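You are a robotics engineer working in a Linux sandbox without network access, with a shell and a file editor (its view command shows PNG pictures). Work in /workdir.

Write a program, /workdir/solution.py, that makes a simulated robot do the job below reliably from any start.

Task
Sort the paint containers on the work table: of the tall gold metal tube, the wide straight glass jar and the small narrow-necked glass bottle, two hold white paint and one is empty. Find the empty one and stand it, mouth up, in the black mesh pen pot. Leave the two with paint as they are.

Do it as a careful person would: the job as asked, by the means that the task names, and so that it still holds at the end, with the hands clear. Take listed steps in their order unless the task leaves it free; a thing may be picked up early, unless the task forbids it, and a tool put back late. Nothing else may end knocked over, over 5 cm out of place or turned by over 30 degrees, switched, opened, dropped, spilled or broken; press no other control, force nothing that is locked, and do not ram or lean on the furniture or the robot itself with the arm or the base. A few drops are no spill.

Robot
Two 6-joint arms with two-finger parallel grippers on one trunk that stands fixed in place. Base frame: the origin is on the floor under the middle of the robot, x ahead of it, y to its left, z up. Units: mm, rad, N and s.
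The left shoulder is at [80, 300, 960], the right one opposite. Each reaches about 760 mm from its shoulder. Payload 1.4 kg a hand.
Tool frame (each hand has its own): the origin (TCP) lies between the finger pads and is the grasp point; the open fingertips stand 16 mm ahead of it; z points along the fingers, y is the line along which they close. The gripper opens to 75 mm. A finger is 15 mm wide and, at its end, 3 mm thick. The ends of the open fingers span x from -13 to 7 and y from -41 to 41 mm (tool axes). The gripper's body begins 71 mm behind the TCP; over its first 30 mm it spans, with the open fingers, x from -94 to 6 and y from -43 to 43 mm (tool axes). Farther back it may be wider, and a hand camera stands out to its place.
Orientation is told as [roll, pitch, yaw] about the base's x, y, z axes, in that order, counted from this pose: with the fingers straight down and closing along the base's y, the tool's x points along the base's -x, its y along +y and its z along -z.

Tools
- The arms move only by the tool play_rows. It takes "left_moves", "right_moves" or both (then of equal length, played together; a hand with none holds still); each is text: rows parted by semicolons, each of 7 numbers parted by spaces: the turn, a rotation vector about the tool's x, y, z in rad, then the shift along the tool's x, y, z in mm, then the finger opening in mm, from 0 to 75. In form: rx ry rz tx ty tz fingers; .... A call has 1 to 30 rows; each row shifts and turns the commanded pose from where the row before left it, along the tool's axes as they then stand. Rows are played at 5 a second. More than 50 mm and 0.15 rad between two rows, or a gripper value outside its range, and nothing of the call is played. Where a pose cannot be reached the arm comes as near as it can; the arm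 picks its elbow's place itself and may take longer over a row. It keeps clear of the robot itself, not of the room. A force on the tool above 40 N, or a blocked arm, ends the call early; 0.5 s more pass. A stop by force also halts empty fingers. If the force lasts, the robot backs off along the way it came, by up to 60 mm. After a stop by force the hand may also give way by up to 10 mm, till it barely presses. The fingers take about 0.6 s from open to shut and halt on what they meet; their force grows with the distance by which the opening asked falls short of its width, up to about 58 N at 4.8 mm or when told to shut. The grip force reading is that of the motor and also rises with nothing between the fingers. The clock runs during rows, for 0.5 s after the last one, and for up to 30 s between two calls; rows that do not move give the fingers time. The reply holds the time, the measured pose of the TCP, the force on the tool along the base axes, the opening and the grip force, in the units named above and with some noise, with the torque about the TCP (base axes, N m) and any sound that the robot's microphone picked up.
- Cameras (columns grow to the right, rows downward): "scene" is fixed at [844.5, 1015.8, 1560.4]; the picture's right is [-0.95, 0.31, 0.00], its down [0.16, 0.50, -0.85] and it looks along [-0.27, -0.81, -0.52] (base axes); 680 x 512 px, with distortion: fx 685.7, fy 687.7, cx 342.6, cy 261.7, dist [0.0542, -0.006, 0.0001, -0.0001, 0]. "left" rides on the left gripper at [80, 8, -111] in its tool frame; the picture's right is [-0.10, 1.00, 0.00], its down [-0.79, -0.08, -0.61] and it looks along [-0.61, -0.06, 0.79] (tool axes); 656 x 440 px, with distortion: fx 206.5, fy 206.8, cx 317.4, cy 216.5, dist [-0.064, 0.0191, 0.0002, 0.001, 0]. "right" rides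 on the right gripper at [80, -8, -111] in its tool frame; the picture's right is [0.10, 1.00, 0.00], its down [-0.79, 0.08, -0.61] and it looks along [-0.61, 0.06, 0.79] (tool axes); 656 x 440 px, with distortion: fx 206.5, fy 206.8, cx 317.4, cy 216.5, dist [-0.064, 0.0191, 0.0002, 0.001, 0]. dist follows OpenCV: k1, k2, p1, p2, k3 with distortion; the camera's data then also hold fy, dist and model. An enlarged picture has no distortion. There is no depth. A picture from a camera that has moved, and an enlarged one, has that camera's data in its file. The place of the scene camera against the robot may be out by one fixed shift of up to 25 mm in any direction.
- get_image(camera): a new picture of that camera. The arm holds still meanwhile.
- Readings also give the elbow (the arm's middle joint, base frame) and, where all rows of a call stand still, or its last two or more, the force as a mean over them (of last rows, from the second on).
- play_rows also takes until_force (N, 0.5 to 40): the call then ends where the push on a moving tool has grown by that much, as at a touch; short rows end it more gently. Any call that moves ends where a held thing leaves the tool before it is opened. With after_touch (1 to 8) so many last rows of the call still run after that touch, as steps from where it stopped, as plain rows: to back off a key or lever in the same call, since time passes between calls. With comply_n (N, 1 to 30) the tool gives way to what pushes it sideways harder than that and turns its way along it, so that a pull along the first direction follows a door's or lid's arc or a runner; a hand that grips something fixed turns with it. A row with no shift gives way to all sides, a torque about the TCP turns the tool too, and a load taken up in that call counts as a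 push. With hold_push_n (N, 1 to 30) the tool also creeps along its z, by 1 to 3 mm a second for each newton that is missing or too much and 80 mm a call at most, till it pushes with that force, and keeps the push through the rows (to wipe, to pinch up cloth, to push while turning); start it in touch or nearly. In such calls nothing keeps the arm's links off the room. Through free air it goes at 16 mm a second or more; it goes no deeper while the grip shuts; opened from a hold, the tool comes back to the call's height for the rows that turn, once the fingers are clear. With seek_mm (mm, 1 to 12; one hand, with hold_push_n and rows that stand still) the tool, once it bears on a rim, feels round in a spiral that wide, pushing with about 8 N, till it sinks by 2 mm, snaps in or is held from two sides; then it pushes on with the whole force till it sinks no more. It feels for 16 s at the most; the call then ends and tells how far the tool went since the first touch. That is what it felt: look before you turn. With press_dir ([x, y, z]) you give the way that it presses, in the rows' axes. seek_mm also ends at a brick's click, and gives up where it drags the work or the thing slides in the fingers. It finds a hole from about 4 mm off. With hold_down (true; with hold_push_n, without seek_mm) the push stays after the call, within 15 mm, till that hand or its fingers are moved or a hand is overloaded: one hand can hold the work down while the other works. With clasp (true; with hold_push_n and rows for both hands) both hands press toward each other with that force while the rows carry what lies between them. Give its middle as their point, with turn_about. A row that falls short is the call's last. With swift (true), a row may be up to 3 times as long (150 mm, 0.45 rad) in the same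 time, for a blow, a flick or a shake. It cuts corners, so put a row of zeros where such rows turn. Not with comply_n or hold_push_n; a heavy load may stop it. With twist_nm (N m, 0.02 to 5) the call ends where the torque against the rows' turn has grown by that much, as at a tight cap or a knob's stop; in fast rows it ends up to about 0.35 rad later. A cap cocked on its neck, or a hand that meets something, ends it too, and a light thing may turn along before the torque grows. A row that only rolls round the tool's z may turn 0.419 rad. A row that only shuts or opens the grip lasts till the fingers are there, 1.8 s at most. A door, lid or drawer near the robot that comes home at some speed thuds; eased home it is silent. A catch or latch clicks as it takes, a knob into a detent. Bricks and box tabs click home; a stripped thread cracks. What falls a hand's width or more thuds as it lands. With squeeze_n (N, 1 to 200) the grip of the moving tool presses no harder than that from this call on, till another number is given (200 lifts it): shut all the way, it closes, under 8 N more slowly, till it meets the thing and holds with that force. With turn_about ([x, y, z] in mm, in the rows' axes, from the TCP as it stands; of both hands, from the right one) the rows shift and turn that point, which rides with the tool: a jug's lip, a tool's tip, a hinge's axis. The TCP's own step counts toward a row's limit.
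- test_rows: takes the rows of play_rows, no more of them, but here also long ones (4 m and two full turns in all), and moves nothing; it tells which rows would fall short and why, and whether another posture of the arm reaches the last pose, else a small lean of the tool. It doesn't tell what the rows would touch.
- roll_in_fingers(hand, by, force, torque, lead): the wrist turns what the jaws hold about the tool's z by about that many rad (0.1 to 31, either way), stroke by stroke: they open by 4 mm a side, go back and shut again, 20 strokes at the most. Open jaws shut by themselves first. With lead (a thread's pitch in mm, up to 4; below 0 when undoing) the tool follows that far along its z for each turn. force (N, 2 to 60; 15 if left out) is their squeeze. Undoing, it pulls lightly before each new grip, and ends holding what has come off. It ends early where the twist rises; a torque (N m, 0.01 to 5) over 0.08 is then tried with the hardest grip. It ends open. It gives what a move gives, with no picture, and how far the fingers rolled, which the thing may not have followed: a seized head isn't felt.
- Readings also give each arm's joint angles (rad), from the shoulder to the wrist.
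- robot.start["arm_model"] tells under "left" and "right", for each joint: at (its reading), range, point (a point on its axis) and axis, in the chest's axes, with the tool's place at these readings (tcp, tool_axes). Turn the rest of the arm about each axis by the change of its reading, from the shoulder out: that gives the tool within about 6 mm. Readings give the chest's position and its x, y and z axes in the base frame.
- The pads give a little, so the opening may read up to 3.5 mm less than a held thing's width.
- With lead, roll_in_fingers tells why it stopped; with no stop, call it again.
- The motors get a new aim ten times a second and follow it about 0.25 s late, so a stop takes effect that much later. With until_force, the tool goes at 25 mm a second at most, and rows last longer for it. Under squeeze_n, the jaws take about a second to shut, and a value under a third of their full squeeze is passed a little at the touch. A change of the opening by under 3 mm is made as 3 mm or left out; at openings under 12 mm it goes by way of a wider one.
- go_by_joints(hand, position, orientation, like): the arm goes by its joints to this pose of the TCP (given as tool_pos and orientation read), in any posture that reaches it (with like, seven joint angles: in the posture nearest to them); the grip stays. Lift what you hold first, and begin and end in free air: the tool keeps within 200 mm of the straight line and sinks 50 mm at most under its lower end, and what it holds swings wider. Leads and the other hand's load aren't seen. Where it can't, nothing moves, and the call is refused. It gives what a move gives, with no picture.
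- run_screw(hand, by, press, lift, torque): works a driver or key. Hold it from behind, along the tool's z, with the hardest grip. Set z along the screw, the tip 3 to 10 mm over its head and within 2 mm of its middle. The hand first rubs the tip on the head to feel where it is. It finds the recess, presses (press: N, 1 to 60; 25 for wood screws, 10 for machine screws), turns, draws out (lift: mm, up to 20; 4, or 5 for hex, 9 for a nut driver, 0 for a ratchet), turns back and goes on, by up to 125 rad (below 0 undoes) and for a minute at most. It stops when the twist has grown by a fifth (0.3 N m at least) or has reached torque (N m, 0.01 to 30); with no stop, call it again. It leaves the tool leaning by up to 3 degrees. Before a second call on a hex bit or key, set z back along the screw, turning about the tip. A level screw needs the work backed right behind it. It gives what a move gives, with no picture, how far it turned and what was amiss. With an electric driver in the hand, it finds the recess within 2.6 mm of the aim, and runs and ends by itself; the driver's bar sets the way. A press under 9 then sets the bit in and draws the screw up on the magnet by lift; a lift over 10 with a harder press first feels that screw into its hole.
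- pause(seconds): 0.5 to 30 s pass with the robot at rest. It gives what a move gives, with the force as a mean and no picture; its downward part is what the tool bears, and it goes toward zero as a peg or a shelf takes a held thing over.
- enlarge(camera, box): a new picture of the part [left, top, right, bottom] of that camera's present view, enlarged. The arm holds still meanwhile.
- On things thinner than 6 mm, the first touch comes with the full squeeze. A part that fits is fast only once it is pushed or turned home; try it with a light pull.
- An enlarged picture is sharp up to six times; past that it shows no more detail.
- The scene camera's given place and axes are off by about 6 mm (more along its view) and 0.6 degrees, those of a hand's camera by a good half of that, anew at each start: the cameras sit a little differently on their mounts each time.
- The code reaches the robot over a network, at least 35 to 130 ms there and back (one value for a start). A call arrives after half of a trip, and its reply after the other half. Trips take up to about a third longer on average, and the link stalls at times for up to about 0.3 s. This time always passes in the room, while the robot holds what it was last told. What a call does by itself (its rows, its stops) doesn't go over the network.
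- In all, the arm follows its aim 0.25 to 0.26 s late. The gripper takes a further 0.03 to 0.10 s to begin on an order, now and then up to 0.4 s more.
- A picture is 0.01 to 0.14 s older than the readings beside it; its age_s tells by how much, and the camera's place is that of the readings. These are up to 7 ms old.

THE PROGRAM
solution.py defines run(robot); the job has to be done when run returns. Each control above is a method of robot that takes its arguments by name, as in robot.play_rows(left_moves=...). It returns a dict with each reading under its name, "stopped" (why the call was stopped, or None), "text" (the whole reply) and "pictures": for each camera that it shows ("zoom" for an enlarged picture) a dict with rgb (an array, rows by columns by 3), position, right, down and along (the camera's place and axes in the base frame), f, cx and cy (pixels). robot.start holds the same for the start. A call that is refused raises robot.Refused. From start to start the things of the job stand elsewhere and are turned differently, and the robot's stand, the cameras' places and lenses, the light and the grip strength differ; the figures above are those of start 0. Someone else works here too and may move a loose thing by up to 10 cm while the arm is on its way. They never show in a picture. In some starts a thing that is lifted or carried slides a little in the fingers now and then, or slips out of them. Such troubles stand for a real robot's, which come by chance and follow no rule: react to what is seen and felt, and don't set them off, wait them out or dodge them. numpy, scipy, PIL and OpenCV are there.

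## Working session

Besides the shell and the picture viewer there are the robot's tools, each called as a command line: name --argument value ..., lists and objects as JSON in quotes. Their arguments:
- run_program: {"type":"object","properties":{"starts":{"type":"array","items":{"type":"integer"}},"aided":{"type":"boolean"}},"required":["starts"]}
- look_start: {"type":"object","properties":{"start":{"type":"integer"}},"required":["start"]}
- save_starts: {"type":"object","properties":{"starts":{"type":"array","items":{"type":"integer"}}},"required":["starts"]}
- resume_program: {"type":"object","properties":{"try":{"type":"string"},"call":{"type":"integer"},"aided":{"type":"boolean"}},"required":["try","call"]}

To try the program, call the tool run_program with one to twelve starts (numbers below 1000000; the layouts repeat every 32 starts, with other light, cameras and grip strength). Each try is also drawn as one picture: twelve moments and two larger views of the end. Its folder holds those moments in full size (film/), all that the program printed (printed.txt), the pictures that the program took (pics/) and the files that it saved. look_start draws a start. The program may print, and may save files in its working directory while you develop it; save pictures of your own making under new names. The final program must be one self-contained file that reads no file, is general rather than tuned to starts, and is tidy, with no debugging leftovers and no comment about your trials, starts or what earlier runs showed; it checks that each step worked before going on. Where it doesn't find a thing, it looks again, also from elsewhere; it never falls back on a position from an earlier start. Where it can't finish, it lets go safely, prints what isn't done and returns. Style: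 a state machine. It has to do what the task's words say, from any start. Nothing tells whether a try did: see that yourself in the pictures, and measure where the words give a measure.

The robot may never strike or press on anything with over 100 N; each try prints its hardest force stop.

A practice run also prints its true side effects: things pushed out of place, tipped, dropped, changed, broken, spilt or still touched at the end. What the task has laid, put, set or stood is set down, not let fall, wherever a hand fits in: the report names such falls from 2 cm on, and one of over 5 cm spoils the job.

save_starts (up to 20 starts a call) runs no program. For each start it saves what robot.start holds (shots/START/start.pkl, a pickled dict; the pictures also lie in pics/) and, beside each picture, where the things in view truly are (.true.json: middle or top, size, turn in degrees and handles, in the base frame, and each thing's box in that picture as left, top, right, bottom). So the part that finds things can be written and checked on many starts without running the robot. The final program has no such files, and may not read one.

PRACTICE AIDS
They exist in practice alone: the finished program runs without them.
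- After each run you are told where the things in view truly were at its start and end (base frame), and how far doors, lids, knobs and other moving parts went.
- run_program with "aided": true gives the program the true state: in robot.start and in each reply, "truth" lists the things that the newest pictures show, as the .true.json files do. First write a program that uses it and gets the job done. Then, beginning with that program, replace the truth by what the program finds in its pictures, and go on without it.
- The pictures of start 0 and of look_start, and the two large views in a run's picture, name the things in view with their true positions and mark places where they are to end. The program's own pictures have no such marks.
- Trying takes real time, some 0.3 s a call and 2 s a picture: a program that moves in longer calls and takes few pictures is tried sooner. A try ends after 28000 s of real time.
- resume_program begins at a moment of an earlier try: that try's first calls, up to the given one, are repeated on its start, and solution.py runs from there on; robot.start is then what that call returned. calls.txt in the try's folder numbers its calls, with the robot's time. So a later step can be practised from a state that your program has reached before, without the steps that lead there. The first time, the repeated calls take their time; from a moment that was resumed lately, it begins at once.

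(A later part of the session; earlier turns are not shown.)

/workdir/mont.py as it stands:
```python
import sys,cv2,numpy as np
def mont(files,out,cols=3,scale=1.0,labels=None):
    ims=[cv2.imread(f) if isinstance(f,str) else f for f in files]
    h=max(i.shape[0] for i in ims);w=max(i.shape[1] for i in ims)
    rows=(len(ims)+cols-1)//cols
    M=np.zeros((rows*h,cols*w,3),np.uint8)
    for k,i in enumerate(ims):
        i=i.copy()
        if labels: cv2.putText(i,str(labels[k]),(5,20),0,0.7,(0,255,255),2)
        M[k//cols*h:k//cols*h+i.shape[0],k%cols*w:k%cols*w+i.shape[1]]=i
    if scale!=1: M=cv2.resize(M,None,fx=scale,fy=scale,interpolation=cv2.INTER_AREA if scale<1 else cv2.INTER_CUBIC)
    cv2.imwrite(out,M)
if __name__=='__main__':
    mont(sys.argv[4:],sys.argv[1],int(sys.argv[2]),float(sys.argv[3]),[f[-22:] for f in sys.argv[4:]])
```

run_program --starts '[100,101,102,103,104,105,106,107,108,109,110,111]'

```text
start 100: the program ran to its end; ended at 60 s after 71 calls; force stops 0; side effects: none; picture: runs/013_start100/film.png
truly, at the start (base frame, mm): metal tube vase middle [493.0, 95.0, 865.0], turned -56.0 degrees; pen pot middle [609.0, 25.0, 809.0], turned 140.0 degrees; bud vase middle [493.0, -19.0, 835.0], turned 21.0 degrees; small cylinder vase middle [560.0, 230.0, 837.0], turned 42.0 degrees; stapler arm middle [650.0, -301.0, 801.0], turned to -0.0 degrees (shut 0.0, open 9.0); stapler middle [650.0, -300.0, 776.0], turned -96.0 degrees; tape dispenser middle [740.0, -300.0, 796.0], turned -80.0 degrees; message card middle [720.0, 170.0, 760.0], its own corners [[779.0, 214.0, 760.0], [653.0, 201.0, 760.0], [661.0, 126.0, 760.0], [787.0, 139.0, 760.0]], 100% lying open
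truly, at the end (base frame, mm): metal tube vase middle [614.0, 22.0, 869.0], turned -16.0 degrees; pen pot middle [609.0, 25.0, 809.0], turned 140.0 degrees; bud vase middle [493.0, -19.0, 835.0], turned 21.0 degrees; small cylinder vase middle [560.0, 230.0, 837.0], turned 42.0 degrees; stapler arm middle [650.0, -301.0, 801.0], turned to -0.0 degrees (shut 0.0, open 9.0); stapler middle [650.0, -300.0, 776.0], turned -96.0 degrees; tape dispenser middle [740.0, -300.0, 796.0], turned -80.0 degrees; ball of twine middle [860.0, -170.0, 795.0], turned -90.0 degrees; small spray bottle middle [880.0, -320.0, 872.0], turned -180.0 degrees; small spray bottle trigger middle [911.0, -320.0, 940.0], turned to -0.0 degrees (shut 0.0, open 20.0); message card middle [720.0, 170.0, 760.0], its own corners [[779.0, 214.0, 760.0], [653.0, 201.0, 760.0], [661.0, 126.0, 760.0], [787.0, 139.0, 760.0]], 100% lying open
truly, parts that move: stapler arm turns from 0 (shut) to 9 (open) degrees: -0 at the start, -0 to -0 on the way, -0 at the end; small spray bottle trigger turns from 0 (shut) to 20 (open) degrees: -0 at the start, -0 to -0 on the way, -0 at the end
Done: the empty tube stands mouth up in the pen pot.

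start 101: the program ran to its end; ended at 78 s after 83 calls; force stops 0; side effects: none; picture: runs/013_start101/film.png
truly, at the start (base frame, mm): metal tube vase middle [696.0, -5.0, 865.0], turned 80.0 degrees; pen pot middle [702.0, -103.0, 809.0], turned -80.0 degrees; bud vase middle [530.0, -44.0, 835.0], turned -166.0 degrees; small cylinder vase middle [533.0, 67.0, 837.0], turned 175.0 degrees; stapler arm middle [650.0, -251.0, 801.0], turned to -0.0 degrees (shut 0.0, open 9.0); stapler middle [650.0, -250.0, 776.0], turned -96.0 degrees; message card middle [720.0, 220.0, 760.0], its own corners [[779.0, 264.0, 760.0], [653.0, 251.0, 760.0], [661.0, 176.0, 760.0], [787.0, 189.0, 760.0]], 100% lying open; tape dispenser middle [740.0, -250.0, 796.0], turned -80.0 degrees
truly, at the end (base frame, mm): metal tube vase middle [706.0, -103.0, 869.0], turned 43.0 degrees; pen pot middle [702.0, -103.0, 809.0], turned -80.0 degrees; bud vase middle [530.0, -44.0, 835.0], turned -166.0 degrees; small cylinder vase middle [533.0, 67.0, 837.0], turned 175.0 degrees; stapler arm middle [650.0, -251.0, 801.0], turned to -0.0 degrees (shut 0.0, open 9.0); stapler middle [650.0, -250.0, 776.0], turned -96.0 degrees
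truly, parts that move: stapler arm turns from 0 (shut) to 9 (open) degrees: -0 at the start, -0 to -0 on the way, -0 at the end; small spray bottle trigger turns from 0 (shut) to 20 (open) degrees: -0 at the start, -0 to -0 on the way, -0 at the end
Done: the empty tube stands mouth up in the pen pot.

start 102: the program ran to its end; ended at 66 s after 70 calls; force stops 0; side effects: none; picture: runs/013_start102/film.png
truly, at the start (base frame, mm): metal tube vase middle [581.0, 7.0, 865.0], turned 54.0 degrees; pen pot middle [714.0, -152.0, 809.0], turned 140.0 degrees; bud vase middle [545.0, -232.0, 835.0], turned -34.0 degrees; small cylinder vase middle [553.0, 199.0, 837.0], turned 20.0 degrees; stapler arm middle [700.0, -301.0, 801.0], turned to -0.0 degrees (shut 0.0, open 9.0); stapler middle [700.0, -300.0, 776.0], turned -96.0 degrees; tape dispenser middle [790.0, -300.0, 796.0], turned -80.0 degrees; message card middle [770.0, 170.0, 760.0], its own corners [[829.0, 214.0, 760.0], [703.0, 201.0, 760.0], [711.0, 126.0, 760.0], [837.0, 139.0, 760.0]], 100% lying open
truly, at the end (base frame, mm): metal tube vase middle [725.0, -152.0, 869.0], turned 16.0 degrees; pen pot middle [714.0, -152.0, 809.0], turned 140.0 degrees; bud vase middle [545.0, -232.0, 835.0], turned -34.0 degrees; small cylinder vase middle [553.0, 199.0, 837.0], turned 20.0 degrees; message card middle [770.0, 170.0, 760.0], its own corners [[829.0, 214.0, 760.0], [703.0, 201.0, 760.0], [711.0, 126.0, 760.0], [837.0, 139.0, 760.0]], 100% lying open; stapler arm middle [700.0, -301.0, 801.0], turned to -0.0 degrees (shut 0.0, open 9.0)
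truly, parts that move: stapler arm turns from 0 (shut) to 9 (open) degrees: -0 at the start, -0 to -0 on the way, -0 at the end; small spray bottle trigger turns from 0 (shut) to 20 (open) degrees: -0 at the start, -0 to -0 on the way, -0 at the end
Done: the empty tube stands mouth up in the pen pot.

start 103: the program ran to its end; ended at 70 s after 75 calls; force stops 0; side effects: none; picture: runs/013_start103/film.png
truly, at the start (base frame, mm): metal tube vase middle [536.0, -68.0, 865.0], turned -128.0 degrees; pen pot middle [735.0, -45.0, 809.0], turned 75.0 degrees; bud vase middle [564.0, -250.0, 835.0], turned -172.0 degrees; small cylinder vase middle [563.0, 283.0, 837.0], turned 92.0 degrees; stapler arm middle [650.0, -301.0, 801.0], turned to -0.0 degrees (shut 0.0, open 9.0); stapler middle [650.0, -300.0, 776.0], turned -96.0 degrees; tape dispenser middle [740.0, -300.0, 796.0], turned -80.0 degrees; message card middle [720.0, 170.0, 760.0], its own corners [[779.0, 214.0, 760.0], [653.0, 201.0, 760.0], [661.0, 126.0, 760.0], [787.0, 139.0, 760.0]], 100% lying open
truly, at the end (base frame, mm): metal tube vase middle [739.0, -44.0, 869.0], turned -116.0 degrees; pen pot middle [735.0, -45.0, 809.0], turned 75.0 degrees; bud vase middle [564.0, -250.0, 835.0], turned -172.0 degrees; small cylinder vase middle [563.0, 283.0, 837.0], turned 92.0 degrees; message card middle [720.0, 170.0, 760.0], its own corners [[779.0, 214.0, 760.0], [653.0, 201.0, 760.0], [661.0, 126.0, 760.0], [787.0, 139.0, 760.0]], 100% lying open; stapler arm middle [650.0, -301.0, 801.0], turned to -0.0 degrees (shut 0.0, open 9.0); stapler middle [650.0, -300.0, 776.0], turned -96.0 degrees
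truly, parts that move: stapler arm turns from 0 (shut) to 9 (open) degrees: -0 at the start, -0 to -0 on the way, -0 at the end; small spray bottle trigger turns from 0 (shut) to 20 (open) degrees: -0 at the start, -0 to -0 on the way, -0 at the end
Done: the empty tube stands mouth up in the pen pot.

start 104: the program ran to its end; ended at 76 s after 76 calls; force stops 0; side effects: none; picture: runs/013_start104/film.png
truly, at the start (base frame, mm): metal tube vase middle [584.0, 277.0, 865.0], turned 139.0 degrees; pen pot middle [687.0, -50.0, 809.0], turned 11.0 degrees; bud vase middle [487.0, 12.0, 835.0], turned 0.0 degrees; small cylinder vase middle [501.0, 161.0, 837.0], turned -137.0 degrees; stapler arm middle [650.0, -201.0, 801.0], turned to -0.0 degrees (shut 0.0, open 9.0); stapler middle [650.0, -200.0, 776.0], turned -96.0 degrees; message card middle [720.0, 270.0, 760.0], its own corners [[779.0, 314.0, 760.0], [653.0, 301.0, 760.0], [661.0, 226.0, 760.0], [787.0, 239.0, 760.0]], 100% lying open; tape dispenser middle [740.0, -200.0, 796.0], turned -80.0 degrees
truly, at the end (base frame, mm): metal tube vase middle [691.0, -49.0, 869.0], turned 143.0 degrees; pen pot middle [687.0, -50.0, 809.0], turned 11.0 degrees; bud vase middle [487.0, 12.0, 835.0], turned 0.0 degrees; small cylinder vase middle [501.0, 161.0, 837.0], turned -137.0 degrees; stapler arm middle [650.0, -201.0, 801.0], turned to -0.0 degrees (shut 0.0, open 9.0); stapler middle [650.0, -200.0, 776.0], turned -96.0 degrees; tape dispenser middle [740.0, -200.0, 796.0], turned -80.0 degrees; small spray bottle middle [880.0, -220.0, 872.0], turned -180.0 degrees; ball of twine middle [860.0, -70.0, 795.0], turned -90.0 degrees; small spray bottle trigger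 middle [911.0, -220.0, 940.0], turned to -0.0 degrees (shut 0.0, open 20.0)
truly, parts that move: stapler arm turns from 0 (shut) to 9 (open) degrees: -0 at the start, -0 to -0 on the way, -0 at the end; small spray bottle trigger turns from 0 (shut) to 20 (open) degrees: -0 at the start, -0 to -0 on the way, -0 at the end
Done: the empty tube stands mouth up in the pen pot.

start 105: the program ran to its end; ended at 72 s after 72 calls; force stops 0; side effects: none; picture: runs/013_start105/film.png
truly, at the start (base frame, mm): metal tube vase middle [504.0, 50.0, 865.0], turned -16.0 degrees; pen pot middle [684.0, 31.0, 809.0], turned 133.0 degrees; bud vase middle [491.0, -195.0, 835.0], turned -62.0 degrees; small cylinder vase middle [562.0, 218.0, 837.0], turned -133.0 degrees; stapler arm middle [650.0, -201.0, 801.0], turned to -0.0 degrees (shut 0.0, open 9.0); stapler middle [650.0, -200.0, 776.0], turned -96.0 degrees; message card middle [720.0, 270.0, 760.0], its own corners [[779.0, 314.0, 760.0], [653.0, 301.0, 760.0], [661.0, 226.0, 760.0], [787.0, 239.0, 760.0]], 100% lying open; tape dispenser middle [740.0, -200.0, 796.0], turned -80.0 degrees
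truly, at the end (base frame, mm): metal tube vase middle [689.0, 32.0, 869.0], turned -30.0 degrees; pen pot middle [684.0, 31.0, 809.0], turned 133.0 degrees; bud vase middle [491.0, -195.0, 835.0], turned -62.0 degrees; small cylinder vase middle [562.0, 218.0, 837.0], turned -133.0 degrees; stapler arm middle [650.0, -201.0, 801.0], turned to -0.0 degrees (shut 0.0, open 9.0); stapler middle [650.0, -200.0, 776.0], turned -96.0 degrees; tape dispenser middle [740.0, -200.0, 796.0], turned -80.0 degrees; small spray bottle middle [880.0, -220.0, 872.0], turned -180.0 degrees; small spray bottle trigger middle [911.0, -220.0, 940.0], turned to -0.0 degrees (shut 0.0, open 20.0); ball of twine middle [860.0, -70.0, 795.0], turned -90.0 degrees
truly, parts that move: stapler arm turns from 0 (shut) to 9 (open) degrees: -0 at the start, -0 to -0 on the way, -0 at the end; small spray bottle trigger turns from 0 (shut) to 20 (open) degrees: -0 at the start, -0 to -0 on the way, -0 at the end
Done: the empty tube stands mouth up in the pen pot.

start 106: the program ran to its end; ended at 66 s after 73 calls; force stops 0; side effects: none; picture: runs/013_start106/film.png
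truly, at the start (base frame, mm): metal tube vase middle [589.0, 20.0, 865.0], turned -17.0 degrees; pen pot middle [690.0, -53.0, 809.0], turned 164.0 degrees; bud vase middle [487.0, 14.0, 835.0], turned 151.0 degrees; small cylinder vase middle [546.0, 294.0, 837.0], turned -161.0 degrees; stapler arm middle [650.0, -251.0, 801.0], turned to -0.0 degrees (shut 0.0, open 9.0); stapler middle [650.0, -250.0, 776.0], turned -96.0 degrees; message card middle [720.0, 220.0, 760.0], its own corners [[779.0, 264.0, 760.0], [653.0, 251.0, 760.0], [661.0, 176.0, 760.0], [787.0, 189.0, 760.0]], 100% lying open; tape dispenser middle [740.0, -250.0, 796.0], turned -80.0 degrees
truly, at the end (base frame, mm): metal tube vase middle [700.0, -49.0, 869.0], turned -56.0 degrees; pen pot middle [690.0, -53.0, 809.0], turned 164.0 degrees; bud vase middle [487.0, 14.0, 835.0], turned 151.0 degrees; small cylinder vase middle [546.0, 294.0, 837.0], turned -161.0 degrees; message card middle [720.0, 220.0, 760.0], its own corners [[779.0, 264.0, 760.0], [653.0, 251.0, 760.0], [661.0, 176.0, 760.0], [787.0, 189.0, 760.0]], 100% lying open; stapler arm middle [650.0, -251.0, 801.0], turned to -0.0 degrees (shut 0.0, open 9.0); stapler middle [650.0, -250.0, 776.0], turned -96.0 degrees
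truly, parts that move: stapler arm turns from 0 (shut) to 9 (open) degrees: -0 at the start, -0 to -0 on the way, -0 at the end; small spray bottle trigger turns from 0 (shut) to 20 (open) degrees: -0 at the start, -0 to -0 on the way, -0 at the end
Done: the empty tube stands mouth up in the pen pot.

start 107: the program ran to its end; ended at 72 s after 72 calls; force stops 0; side effects: none; picture: runs/013_start107/film.png
truly, at the start (base frame, mm): metal tube vase middle [637.0, 121.0, 865.0], turned 84.0 degrees; pen pot middle [606.0, -32.0, 809.0], turned 61.0 degrees; bud vase middle [499.0, -149.0, 835.0], turned 22.0 degrees; small cylinder vase middle [552.0, 271.0, 837.0], turned -15.0 degrees; stapler arm middle [650.0, -201.0, 801.0], turned to -0.0 degrees (shut 0.0, open 9.0); stapler middle [650.0, -200.0, 776.0], turned -96.0 degrees; message card middle [720.0, 270.0, 760.0], its own corners [[779.0, 314.0, 760.0], [653.0, 301.0, 760.0], [661.0, 226.0, 760.0], [787.0, 239.0, 760.0]], 100% lying open; tape dispenser middle [740.0, -200.0, 796.0], turned -80.0 degrees
truly, at the end (base frame, mm): metal tube vase middle [612.0, -37.0, 869.0], turned 37.0 degrees; pen pot middle [606.0, -32.0, 809.0], turned 61.0 degrees; bud vase middle [499.0, -149.0, 835.0], turned 22.0 degrees; small cylinder vase middle [552.0, 271.0, 837.0], turned -15.0 degrees; stapler arm middle [650.0, -201.0, 801.0], turned to -0.0 degrees (shut 0.0, open 9.0); stapler middle [650.0, -200.0, 776.0], turned -96.0 degrees; tape dispenser middle [740.0, -200.0, 796.0], turned -80.0 degrees
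truly, parts that move: stapler arm turns from 0 (shut) to 9 (open) degrees: -0 at the start, -0 to -0 on the way, -0 at the end; small spray bottle trigger turns from 0 (shut) to 20 (open) degrees: -0 at the start, -0 to -0 on the way, -0 at the end
Done: the empty tube stands mouth up in the pen pot.

start 108: the program ran to its end; ended at 71 s after 73 calls; force stops 0; side effects: none; picture: runs/013_start108/film.png
truly, at the start (base frame, mm): metal tube vase middle [537.0, 199.0, 865.0], turned -11.0 degrees; pen pot middle [626.0, 37.0, 809.0], turned 169.0 degrees; bud vase middle [494.0, 87.0, 835.0], turned 161.0 degrees; small cylinder vase middle [580.0, 327.0, 837.0], turned -71.0 degrees; stapler arm middle [650.0, -201.0, 801.0], turned to -0.0 degrees (shut 0.0, open 9.0); stapler middle [650.0, -200.0, 776.0], turned -96.0 degrees; message card middle [720.0, 270.0, 760.0], its own corners [[779.0, 314.0, 760.0], [653.0, 301.0, 760.0], [661.0, 226.0, 760.0], [787.0, 239.0, 760.0]], 100% lying open; tape dispenser middle [740.0, -200.0, 796.0], turned -80.0 degrees
truly, at the end (base frame, mm): metal tube vase middle [636.0, 33.0, 869.0], turned -42.0 degrees; pen pot middle [626.0, 37.0, 809.0], turned 169.0 degrees; bud vase middle [494.0, 87.0, 835.0], turned 161.0 degrees; small cylinder vase middle [580.0, 327.0, 837.0], turned -71.0 degrees; stapler arm middle [650.0, -201.0, 801.0], turned to -0.0 degrees (shut 0.0, open 9.0); stapler middle [650.0, -200.0, 776.0], turned -96.0 degrees; tape dispenser middle [740.0, -200.0, 796.0], turned -80.0 degrees
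truly, parts that move: stapler arm turns from 0 (shut) to 9 (open) degrees: -0 at the start, -0 to -0 on the way, -0 at the end; small spray bottle trigger turns from 0 (shut) to 20 (open) degrees: -0 at the start, -0 to -0 on the way, -0 at the end
Done: the empty tube stands mouth up in the pen pot.

start 109: the program ran to its end; ended at 71 s after 76 calls; force stops 0; side effects: none; picture: runs/013_start109/film.png
truly, at the start (base frame, mm): metal tube vase middle [601.0, 56.0, 865.0], turned 92.0 degrees; pen pot middle [710.0, -10.0, 809.0], turned 79.0 degrees; bud vase middle [501.0, -180.0, 835.0], turned -129.0 degrees; small cylinder vase middle [439.0, 255.0, 837.0], turned 101.0 degrees; stapler arm middle [600.0, -301.0, 801.0], turned to -0.0 degrees (shut 0.0, open 9.0); stapler middle [600.0, -300.0, 776.0], turned -96.0 degrees; tape dispenser middle [690.0, -300.0, 796.0], turned -80.0 degrees; message card middle [670.0, 170.0, 760.0], its own corners [[729.0, 214.0, 760.0], [603.0, 201.0, 760.0], [611.0, 126.0, 760.0], [737.0, 139.0, 760.0]], 100% lying open; small spray bottle middle [830.0, -320.0, 872.0], turned -180.0 degrees; ball of twine middle [810.0, -170.0, 795.0], turned -90.0 degrees
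truly, at the end (base frame, mm): metal tube vase middle [718.0, -11.0, 869.0], turned 76.0 degrees; pen pot middle [710.0, -10.0, 809.0], turned 79.0 degrees; bud vase middle [501.0, -180.0, 835.0], turned -129.0 degrees; small cylinder vase middle [439.0, 255.0, 837.0], turned 101.0 degrees; stapler arm middle [600.0, -301.0, 801.0], turned to -0.0 degrees (shut 0.0, open 9.0); stapler middle [600.0, -300.0, 776.0], turned -96.0 degrees; message card middle [670.0, 170.0, 760.0], its own corners [[729.0, 214.0, 760.0], [603.0, 201.0, 760.0], [611.0, 126.0, 760.0], [737.0, 139.0, 760.0]], 100% lying open; tape dispenser middle [690.0, -300.0, 796.0], turned -80.0 degrees
truly, parts that move: stapler arm turns from 0 (shut) to 9 (open) degrees: -0 at the start, -0 to -0 on the way, -0 at the end; small spray bottle trigger turns from 0 (shut) to 20 (open) degrees: -0 at the start, -0 to -0 on the way, -0 at the end
Done: the empty tube stands mouth up in the pen pot.

start 110: the program ran to its end; ended at 73 s after 76 calls; force stops 0; side effects: none; picture: runs/013_start110/film.png
truly, at the start (base frame, mm): metal tube vase middle [591.0, 31.0, 865.0], turned 0.0 degrees; pen pot middle [696.0, -88.0, 809.0], turned 146.0 degrees; bud vase middle [550.0, -208.0, 835.0], turned -61.0 degrees; small cylinder vase middle [515.0, 340.0, 837.0], turned 25.0 degrees; stapler arm middle [650.0, -251.0, 801.0], turned to -0.0 degrees (shut 0.0, open 9.0); stapler middle [650.0, -250.0, 776.0], turned -96.0 degrees; message card middle [720.0, 220.0, 760.0], its own corners [[779.0, 264.0, 760.0], [653.0, 251.0, 760.0], [661.0, 176.0, 760.0], [787.0, 189.0, 760.0]], 100% lying open; tape dispenser middle [740.0, -250.0, 796.0], turned -80.0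 degrees
truly, at the end (base frame, mm): metal tube vase middle [702.0, -84.0, 869.0], turned -32.0 degrees; pen pot middle [696.0, -88.0, 809.0], turned 146.0 degrees; bud vase middle [550.0, -208.0, 835.0], turned -61.0 degrees; small cylinder vase middle [515.0, 340.0, 837.0], turned 25.0 degrees; message card middle [720.0, 220.0, 760.0], its own corners [[779.0, 264.0, 760.0], [653.0, 251.0, 760.0], [661.0, 176.0, 760.0], [787.0, 189.0, 760.0]], 100% lying open; stapler arm middle [650.0, -251.0, 801.0], turned to -0.0 degrees (shut 0.0, open 9.0); stapler middle [650.0, -250.0, 776.0], turned -96.0 degrees
truly, parts that move: stapler arm turns from 0 (shut) to 9 (open) degrees: -0 at the start, -0 to -0 on the way, -0 at the end; small spray bottle trigger turns from 0 (shut) to 20 (open) degrees: -0 at the start, -0 to -0 on the way, -0 at the end
Done: the empty tube stands mouth up in the pen pot.

start 111: the program ran to its end; ended at 72 s after 76 calls; force stops 0; side effects: none; picture: runs/013_start111/film.png
truly, at the start (base frame, mm): metal tube vase middle [517.0, 98.0, 865.0], turned -144.0 degrees; pen pot middle [731.0, 96.0, 809.0], turned 126.0 degrees; bud vase middle [658.0, -103.0, 835.0], turned 89.0 degrees; small cylinder vase middle [507.0, 213.0, 837.0], turned 173.0 degrees; stapler arm middle [650.0, -251.0, 801.0], turned to -0.0 degrees (shut 0.0, open 9.0); stapler middle [650.0, -250.0, 776.0], turned -96.0 degrees; message card middle [720.0, 220.0, 760.0], its own corners [[779.0, 264.0, 760.0], [653.0, 251.0, 760.0], [661.0, 176.0, 760.0], [787.0, 189.0, 760.0]], 100% lying open; tape dispenser middle [740.0, -250.0, 796.0], turned -80.0 degrees
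truly, at the end (base frame, mm): metal tube vase middle [741.0, 96.0, 869.0], turned -165.0 degrees; pen pot middle [731.0, 96.0, 809.0], turned 126.0 degrees; bud vase middle [658.0, -103.0, 835.0], turned 89.0 degrees; small cylinder vase middle [507.0, 213.0, 837.0], turned 173.0 degrees; stapler arm middle [650.0, -251.0, 801.0], turned to -0.0 degrees (shut 0.0, open 9.0); stapler middle [650.0, -250.0, 776.0], turned -96.0 degrees; tape dispenser middle [740.0, -250.0, 796.0], turned -80.0 degrees; ball of twine middle [860.0, -120.0, 795.0], turned -90.0 degrees; small spray bottle trigger middle [911.0, -270.0, 940.0], turned to -0.0 degrees (shut 0.0, open 20.0); small spray bottle middle [880.0, -270.0, 872.0], turned -180.0 degrees
truly, parts that move: stapler arm turns from 0 (shut) to 9 (open) degrees: -0 at the start, -0 to -0 on the way, -0 at the end; small spray bottle trigger turns from 0 (shut) to 20 (open) degrees: -0 at the start, -0 to -0 on the way, -0 at the end
Done: the empty tube stands mouth up in the pen pot.
```

```bash
cd /workdir; cp solution.py bak/final_v1.py; cat rep.py dev.py; ls runs/012_start42 runs/012_start42/pics | head -30; for d in runs/00[3-7]*; do echo $d $(ls $d | tr '\n' ' '); done | head -20
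```

```text
"""replay the belief on a recorded run: rep.py [-v] [-s L1,L2] runs"""
from dev import *
import sol_dev
from showlog import pose_of
from mont import mont
def Q(d): return ''.join('%s%d'%(k[0],min(9,10*x)) for k,x in d.items()) or '-'
def draw(im,v,n,st,col=(0,255,0)):
    P,N=outline(n,st,v.eye,5)
    off,cl,ins=find_edges(v,LOOKS[n][0],P,N,4)
    px,i=v.project(P)
    for p,k,c,h in zip(px,i,cl,v.hides(P)):
        if k: cv2.circle(im,(int(p[0]*16),int(p[1]*16)),16,(255,120,0) if h else col if c>.3 else (0,0,255),-1,cv2.LINE_AA,4)
def events(run):
    L=pickle.load(open(f'/workdir/runs/{run}/log.pkl','rb'));rd=dict(L[0][2]);T={}
    files=sorted(f for f in glob.glob(f'/workdir/runs/{run}/pics/*.png') if not os.path.basename(f).startswith('000'))
    group=[];fing=dict.fromkeys(HANDS,75.)
    for i,(n,k,o,tag) in enumerate(L):
        if group and (n!='enlarge' or k['camera'] in [g[0] for g in group] or tag!=gtag): yield 'look',gtag,i-1,group,dict(T);group=[]
        rd.update({a:b for a,b in o.items() if a.startswith(('left_','right_'))})
        for t in o.get('truth',[]):
            if t['name'] in NAMES: T[NAMES[t['name']]]=t
        if i==0: yield 'start',tag,0,o,T;continue
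        for c,p in o['pictures'].items():
            f=files.pop(0);assert f.endswith(c+'.png')
            if n=='enlarge': group.append((k['camera'],p,f));gtag=tag
        if n=='play_rows' and 'time' in o:
            for h in HANDS:
                if h+'_moves' in k:
                    g=float(k[h+'_moves'].split()[-1]);yield 'move',tag,i,(h,pose_of(rd,h),fing[h],g,rd[h+'_opening']),T;fing[h]=g
    if group: yield 'look',gtag,len(L)-1,group,dict(T)
def pic_of(p,f):
    p=dict(p);p['rgb']=cv2.imread(f)[:,:,::-1].copy();return p
def replay(run,verbose=False,show=(),hook=None,upto=999):
    tab={};ims=[];lab=[];nl=0;out=[];worst={};places=[];tt=0
    sol_dev.NOTE3=lambda n,foot,new,old: (out.append('   PLACE %s %s %s was %s'%(n,foot.round(),Q(new),Q(old))),nl and places.append('L%d:%s %s<%s'%(nl,n[0],Q(new),Q(old))))
    for kind,tag,i,d,T in events(run):
        if kind=='start': B=Belief({'scene':Lens(pic_of(d['pictures']['scene'],f'/workdir/runs/{run}/pics/000_scene.png')).given,**{h:pose_of(d,h) for h in HANDS}})
        if kind=='move':
            h,pose,f0,f1,op=d
            if f0==0 and f1>0 and B.holder:
                st=B.things['tube'];B.let_go(Stance(level(st.foot)+(TABLE+2)*UP),doubt_of((10.,10.,2.),4*DEG))
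            B.hand_moved(h,pose)
            if f0>0 and f1==0 and 36<op<58: B.take_hold(h)
        if kind=='look':
            balls=np.vstack([balls_at(h,[B.pose(h)]) for h in HANDS]);V=[]
            for c,p,f in d: V.append(View(c,pic_of(p,f),tab.get(c),balls));tab[c]=V[-1].table
            if hook: hook(nl,B,V,T)
            t0=time.time();B,seen=B.updated(V);tt+=time.time()-t0;line='  L%d %s c%d'%(nl,tag[:3],i)
            for n,st in B.things.items():
                c=st.at(HEIGHT[n]/2);line+=' | %s %-6s %.0f %.0f'%(n[0],Q(seen[n]),*c[:2])
                if n in T: e=(c-T[n]['centre']);line+=' (%.0f %.0f)'%tuple(e[:2]);worst[n[0]]=max(worst.get(n[0],0),round(norm(e[:2])))
                if n=='tube': line+=' z%.0f t%.0f'%(st.foot[2]-TABLE,st.tilt/DEG)+(' (%.0f t%.0f)'%(e[2],T[n]['tilt']) if n in T else '')
            if B.holder: line+=' ov %.0f'%dot(B.grip.at(210.),B.grip.axis)
            out.append(line)
            if nl in show:
                for v,(c,p,f) in zip(V,d):
                    im=(255*(cv2.imread(f)/255.)**.7).astype(np.uint8);v.place(B.corrected(c,v.given))
                    for n,st in B.things.items(): draw(im,v,n,st)
                    ims.append(im);lab.append('L%d %s'%(nl,c))
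            nl+=1
            if nl>upto: break
    if ims: mont(ims,'v/rep.png',3,.85,lab)
    return ('\n'.join(out)+'\n' if verbose else '')+'%s err %s | %.1fs/look | %s'%(run,' '.join(k+str(v) for k,v in sorted(worst.items())),tt/nl,', '.join(places))
def _r(a): return replay(*a)
if __name__=='__main__':
    a=sys.argv[1:];v='-v' in a;show=();upto=999
    if v: a.remove('-v')
    if '-s' in a: k=a.index('-s');show=[int(x) for x in a[k+1].split(',')];del a[k:k+2]
    if '-u' in a: k=a.index('-u');upto=int(a[k+1]);del a[k:k+2]
    runs=sorted(os.path.basename(d) for p in a for d in glob.glob('/workdir/runs/'+p))
    from multiprocessing import Pool
    cv2.setNumThreads(1)
    with Pool(2) as P:
        for s in P.imap(_r,[(r,v,show,None,upto) for r in runs]): print(s,flush=True)
import json,pickle,glob,os,sys,time,numpy as np,cv2
np.set_printoptions(precision=2,suppress=True,linewidth=170)
def build(): return ''.join(open(f).read() for f in sorted(glob.glob('/workdir/src/*.py')))
open('/workdir/sol_dev.py','w').write(build())
from sol_dev import *
NAMES={'metal tube vase':'tube','pen pot':'pot','small cylinder vase':'jar','bud vase':'bottle'}
def truth(s):
    t={}
    for c in ['scene','left','right']:
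        for th in json.load(open(f'/workdir/shots/{s%32}/pics/000_{c}.true.json'))['things']:
            if th['name'] in NAMES: t[NAMES[th['name']]]=Stance(np.array([*th['centre'][:2],760.]))
    return t
runs/012_start42:
calls.txt
detail.txt
film
film.png
log.pkl
looks.pkl
pics
printed.txt
solution.py

runs/012_start42/pics:
000_left.json
000_left.png
000_right.json
000_right.png
000_scene.json
000_scene.png
006_zoom.json
006_zoom.png
007_zoom.json
007_zoom.png
008_zoom.json
008_zoom.png
012_zoom.json
012_zoom.png
013_zoom.json
013_zoom.png
014_zoom.json
014_zoom.png
runs/003_start0 calls.txt film film.png log.pkl pics printed.txt solution.py
runs/004_start0 calls.txt film film.png log.pkl pics printed.txt solution.py
runs/004_start23 calls.txt film film.png log.pkl pics printed.txt solution.py
runs/004_start5 calls.txt film film.png log.pkl pics printed.txt solution.py
runs/005_start0 calls.txt film film.png log.pkl pics printed.txt solution.py
runs/005_start23 calls.txt film film.png log.pkl pics printed.txt solution.py
runs/005_start7 calls.txt film film.png log.pkl pics printed.txt solution.py
runs/006_start1 calls.txt detail.txt film film.png log.pkl pics printed.txt solution.py
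runs/006_start18 calls.txt detail.txt film film.png log.pkl pics printed.txt solution.py
runs/006_start2 calls.txt detail.txt film film.png log.pkl pics printed.txt solution.py
runs/006_start20 calls.txt detail.txt film film.png log.pkl pics printed.txt solution.py
runs/006_start27 calls.txt detail.txt film film.png log.pkl pics printed.txt solution.py
runs/006_start36 calls.txt detail.txt film film.png log.pkl pics printed.txt solution.py
runs/006_start4 calls.txt detail.txt film film.png log.pkl pics printed.txt solution.py
runs/006_start8 calls.txt detail.txt film film.png log.pkl pics printed.txt solution.py
runs/007_start0 calls.txt detail.txt film film.png log.pkl looks.pkl pics printed.txt solution.py
runs/007_start1 calls.txt detail.txt film film.png log.pkl looks.pkl pics printed.txt solution.py
```

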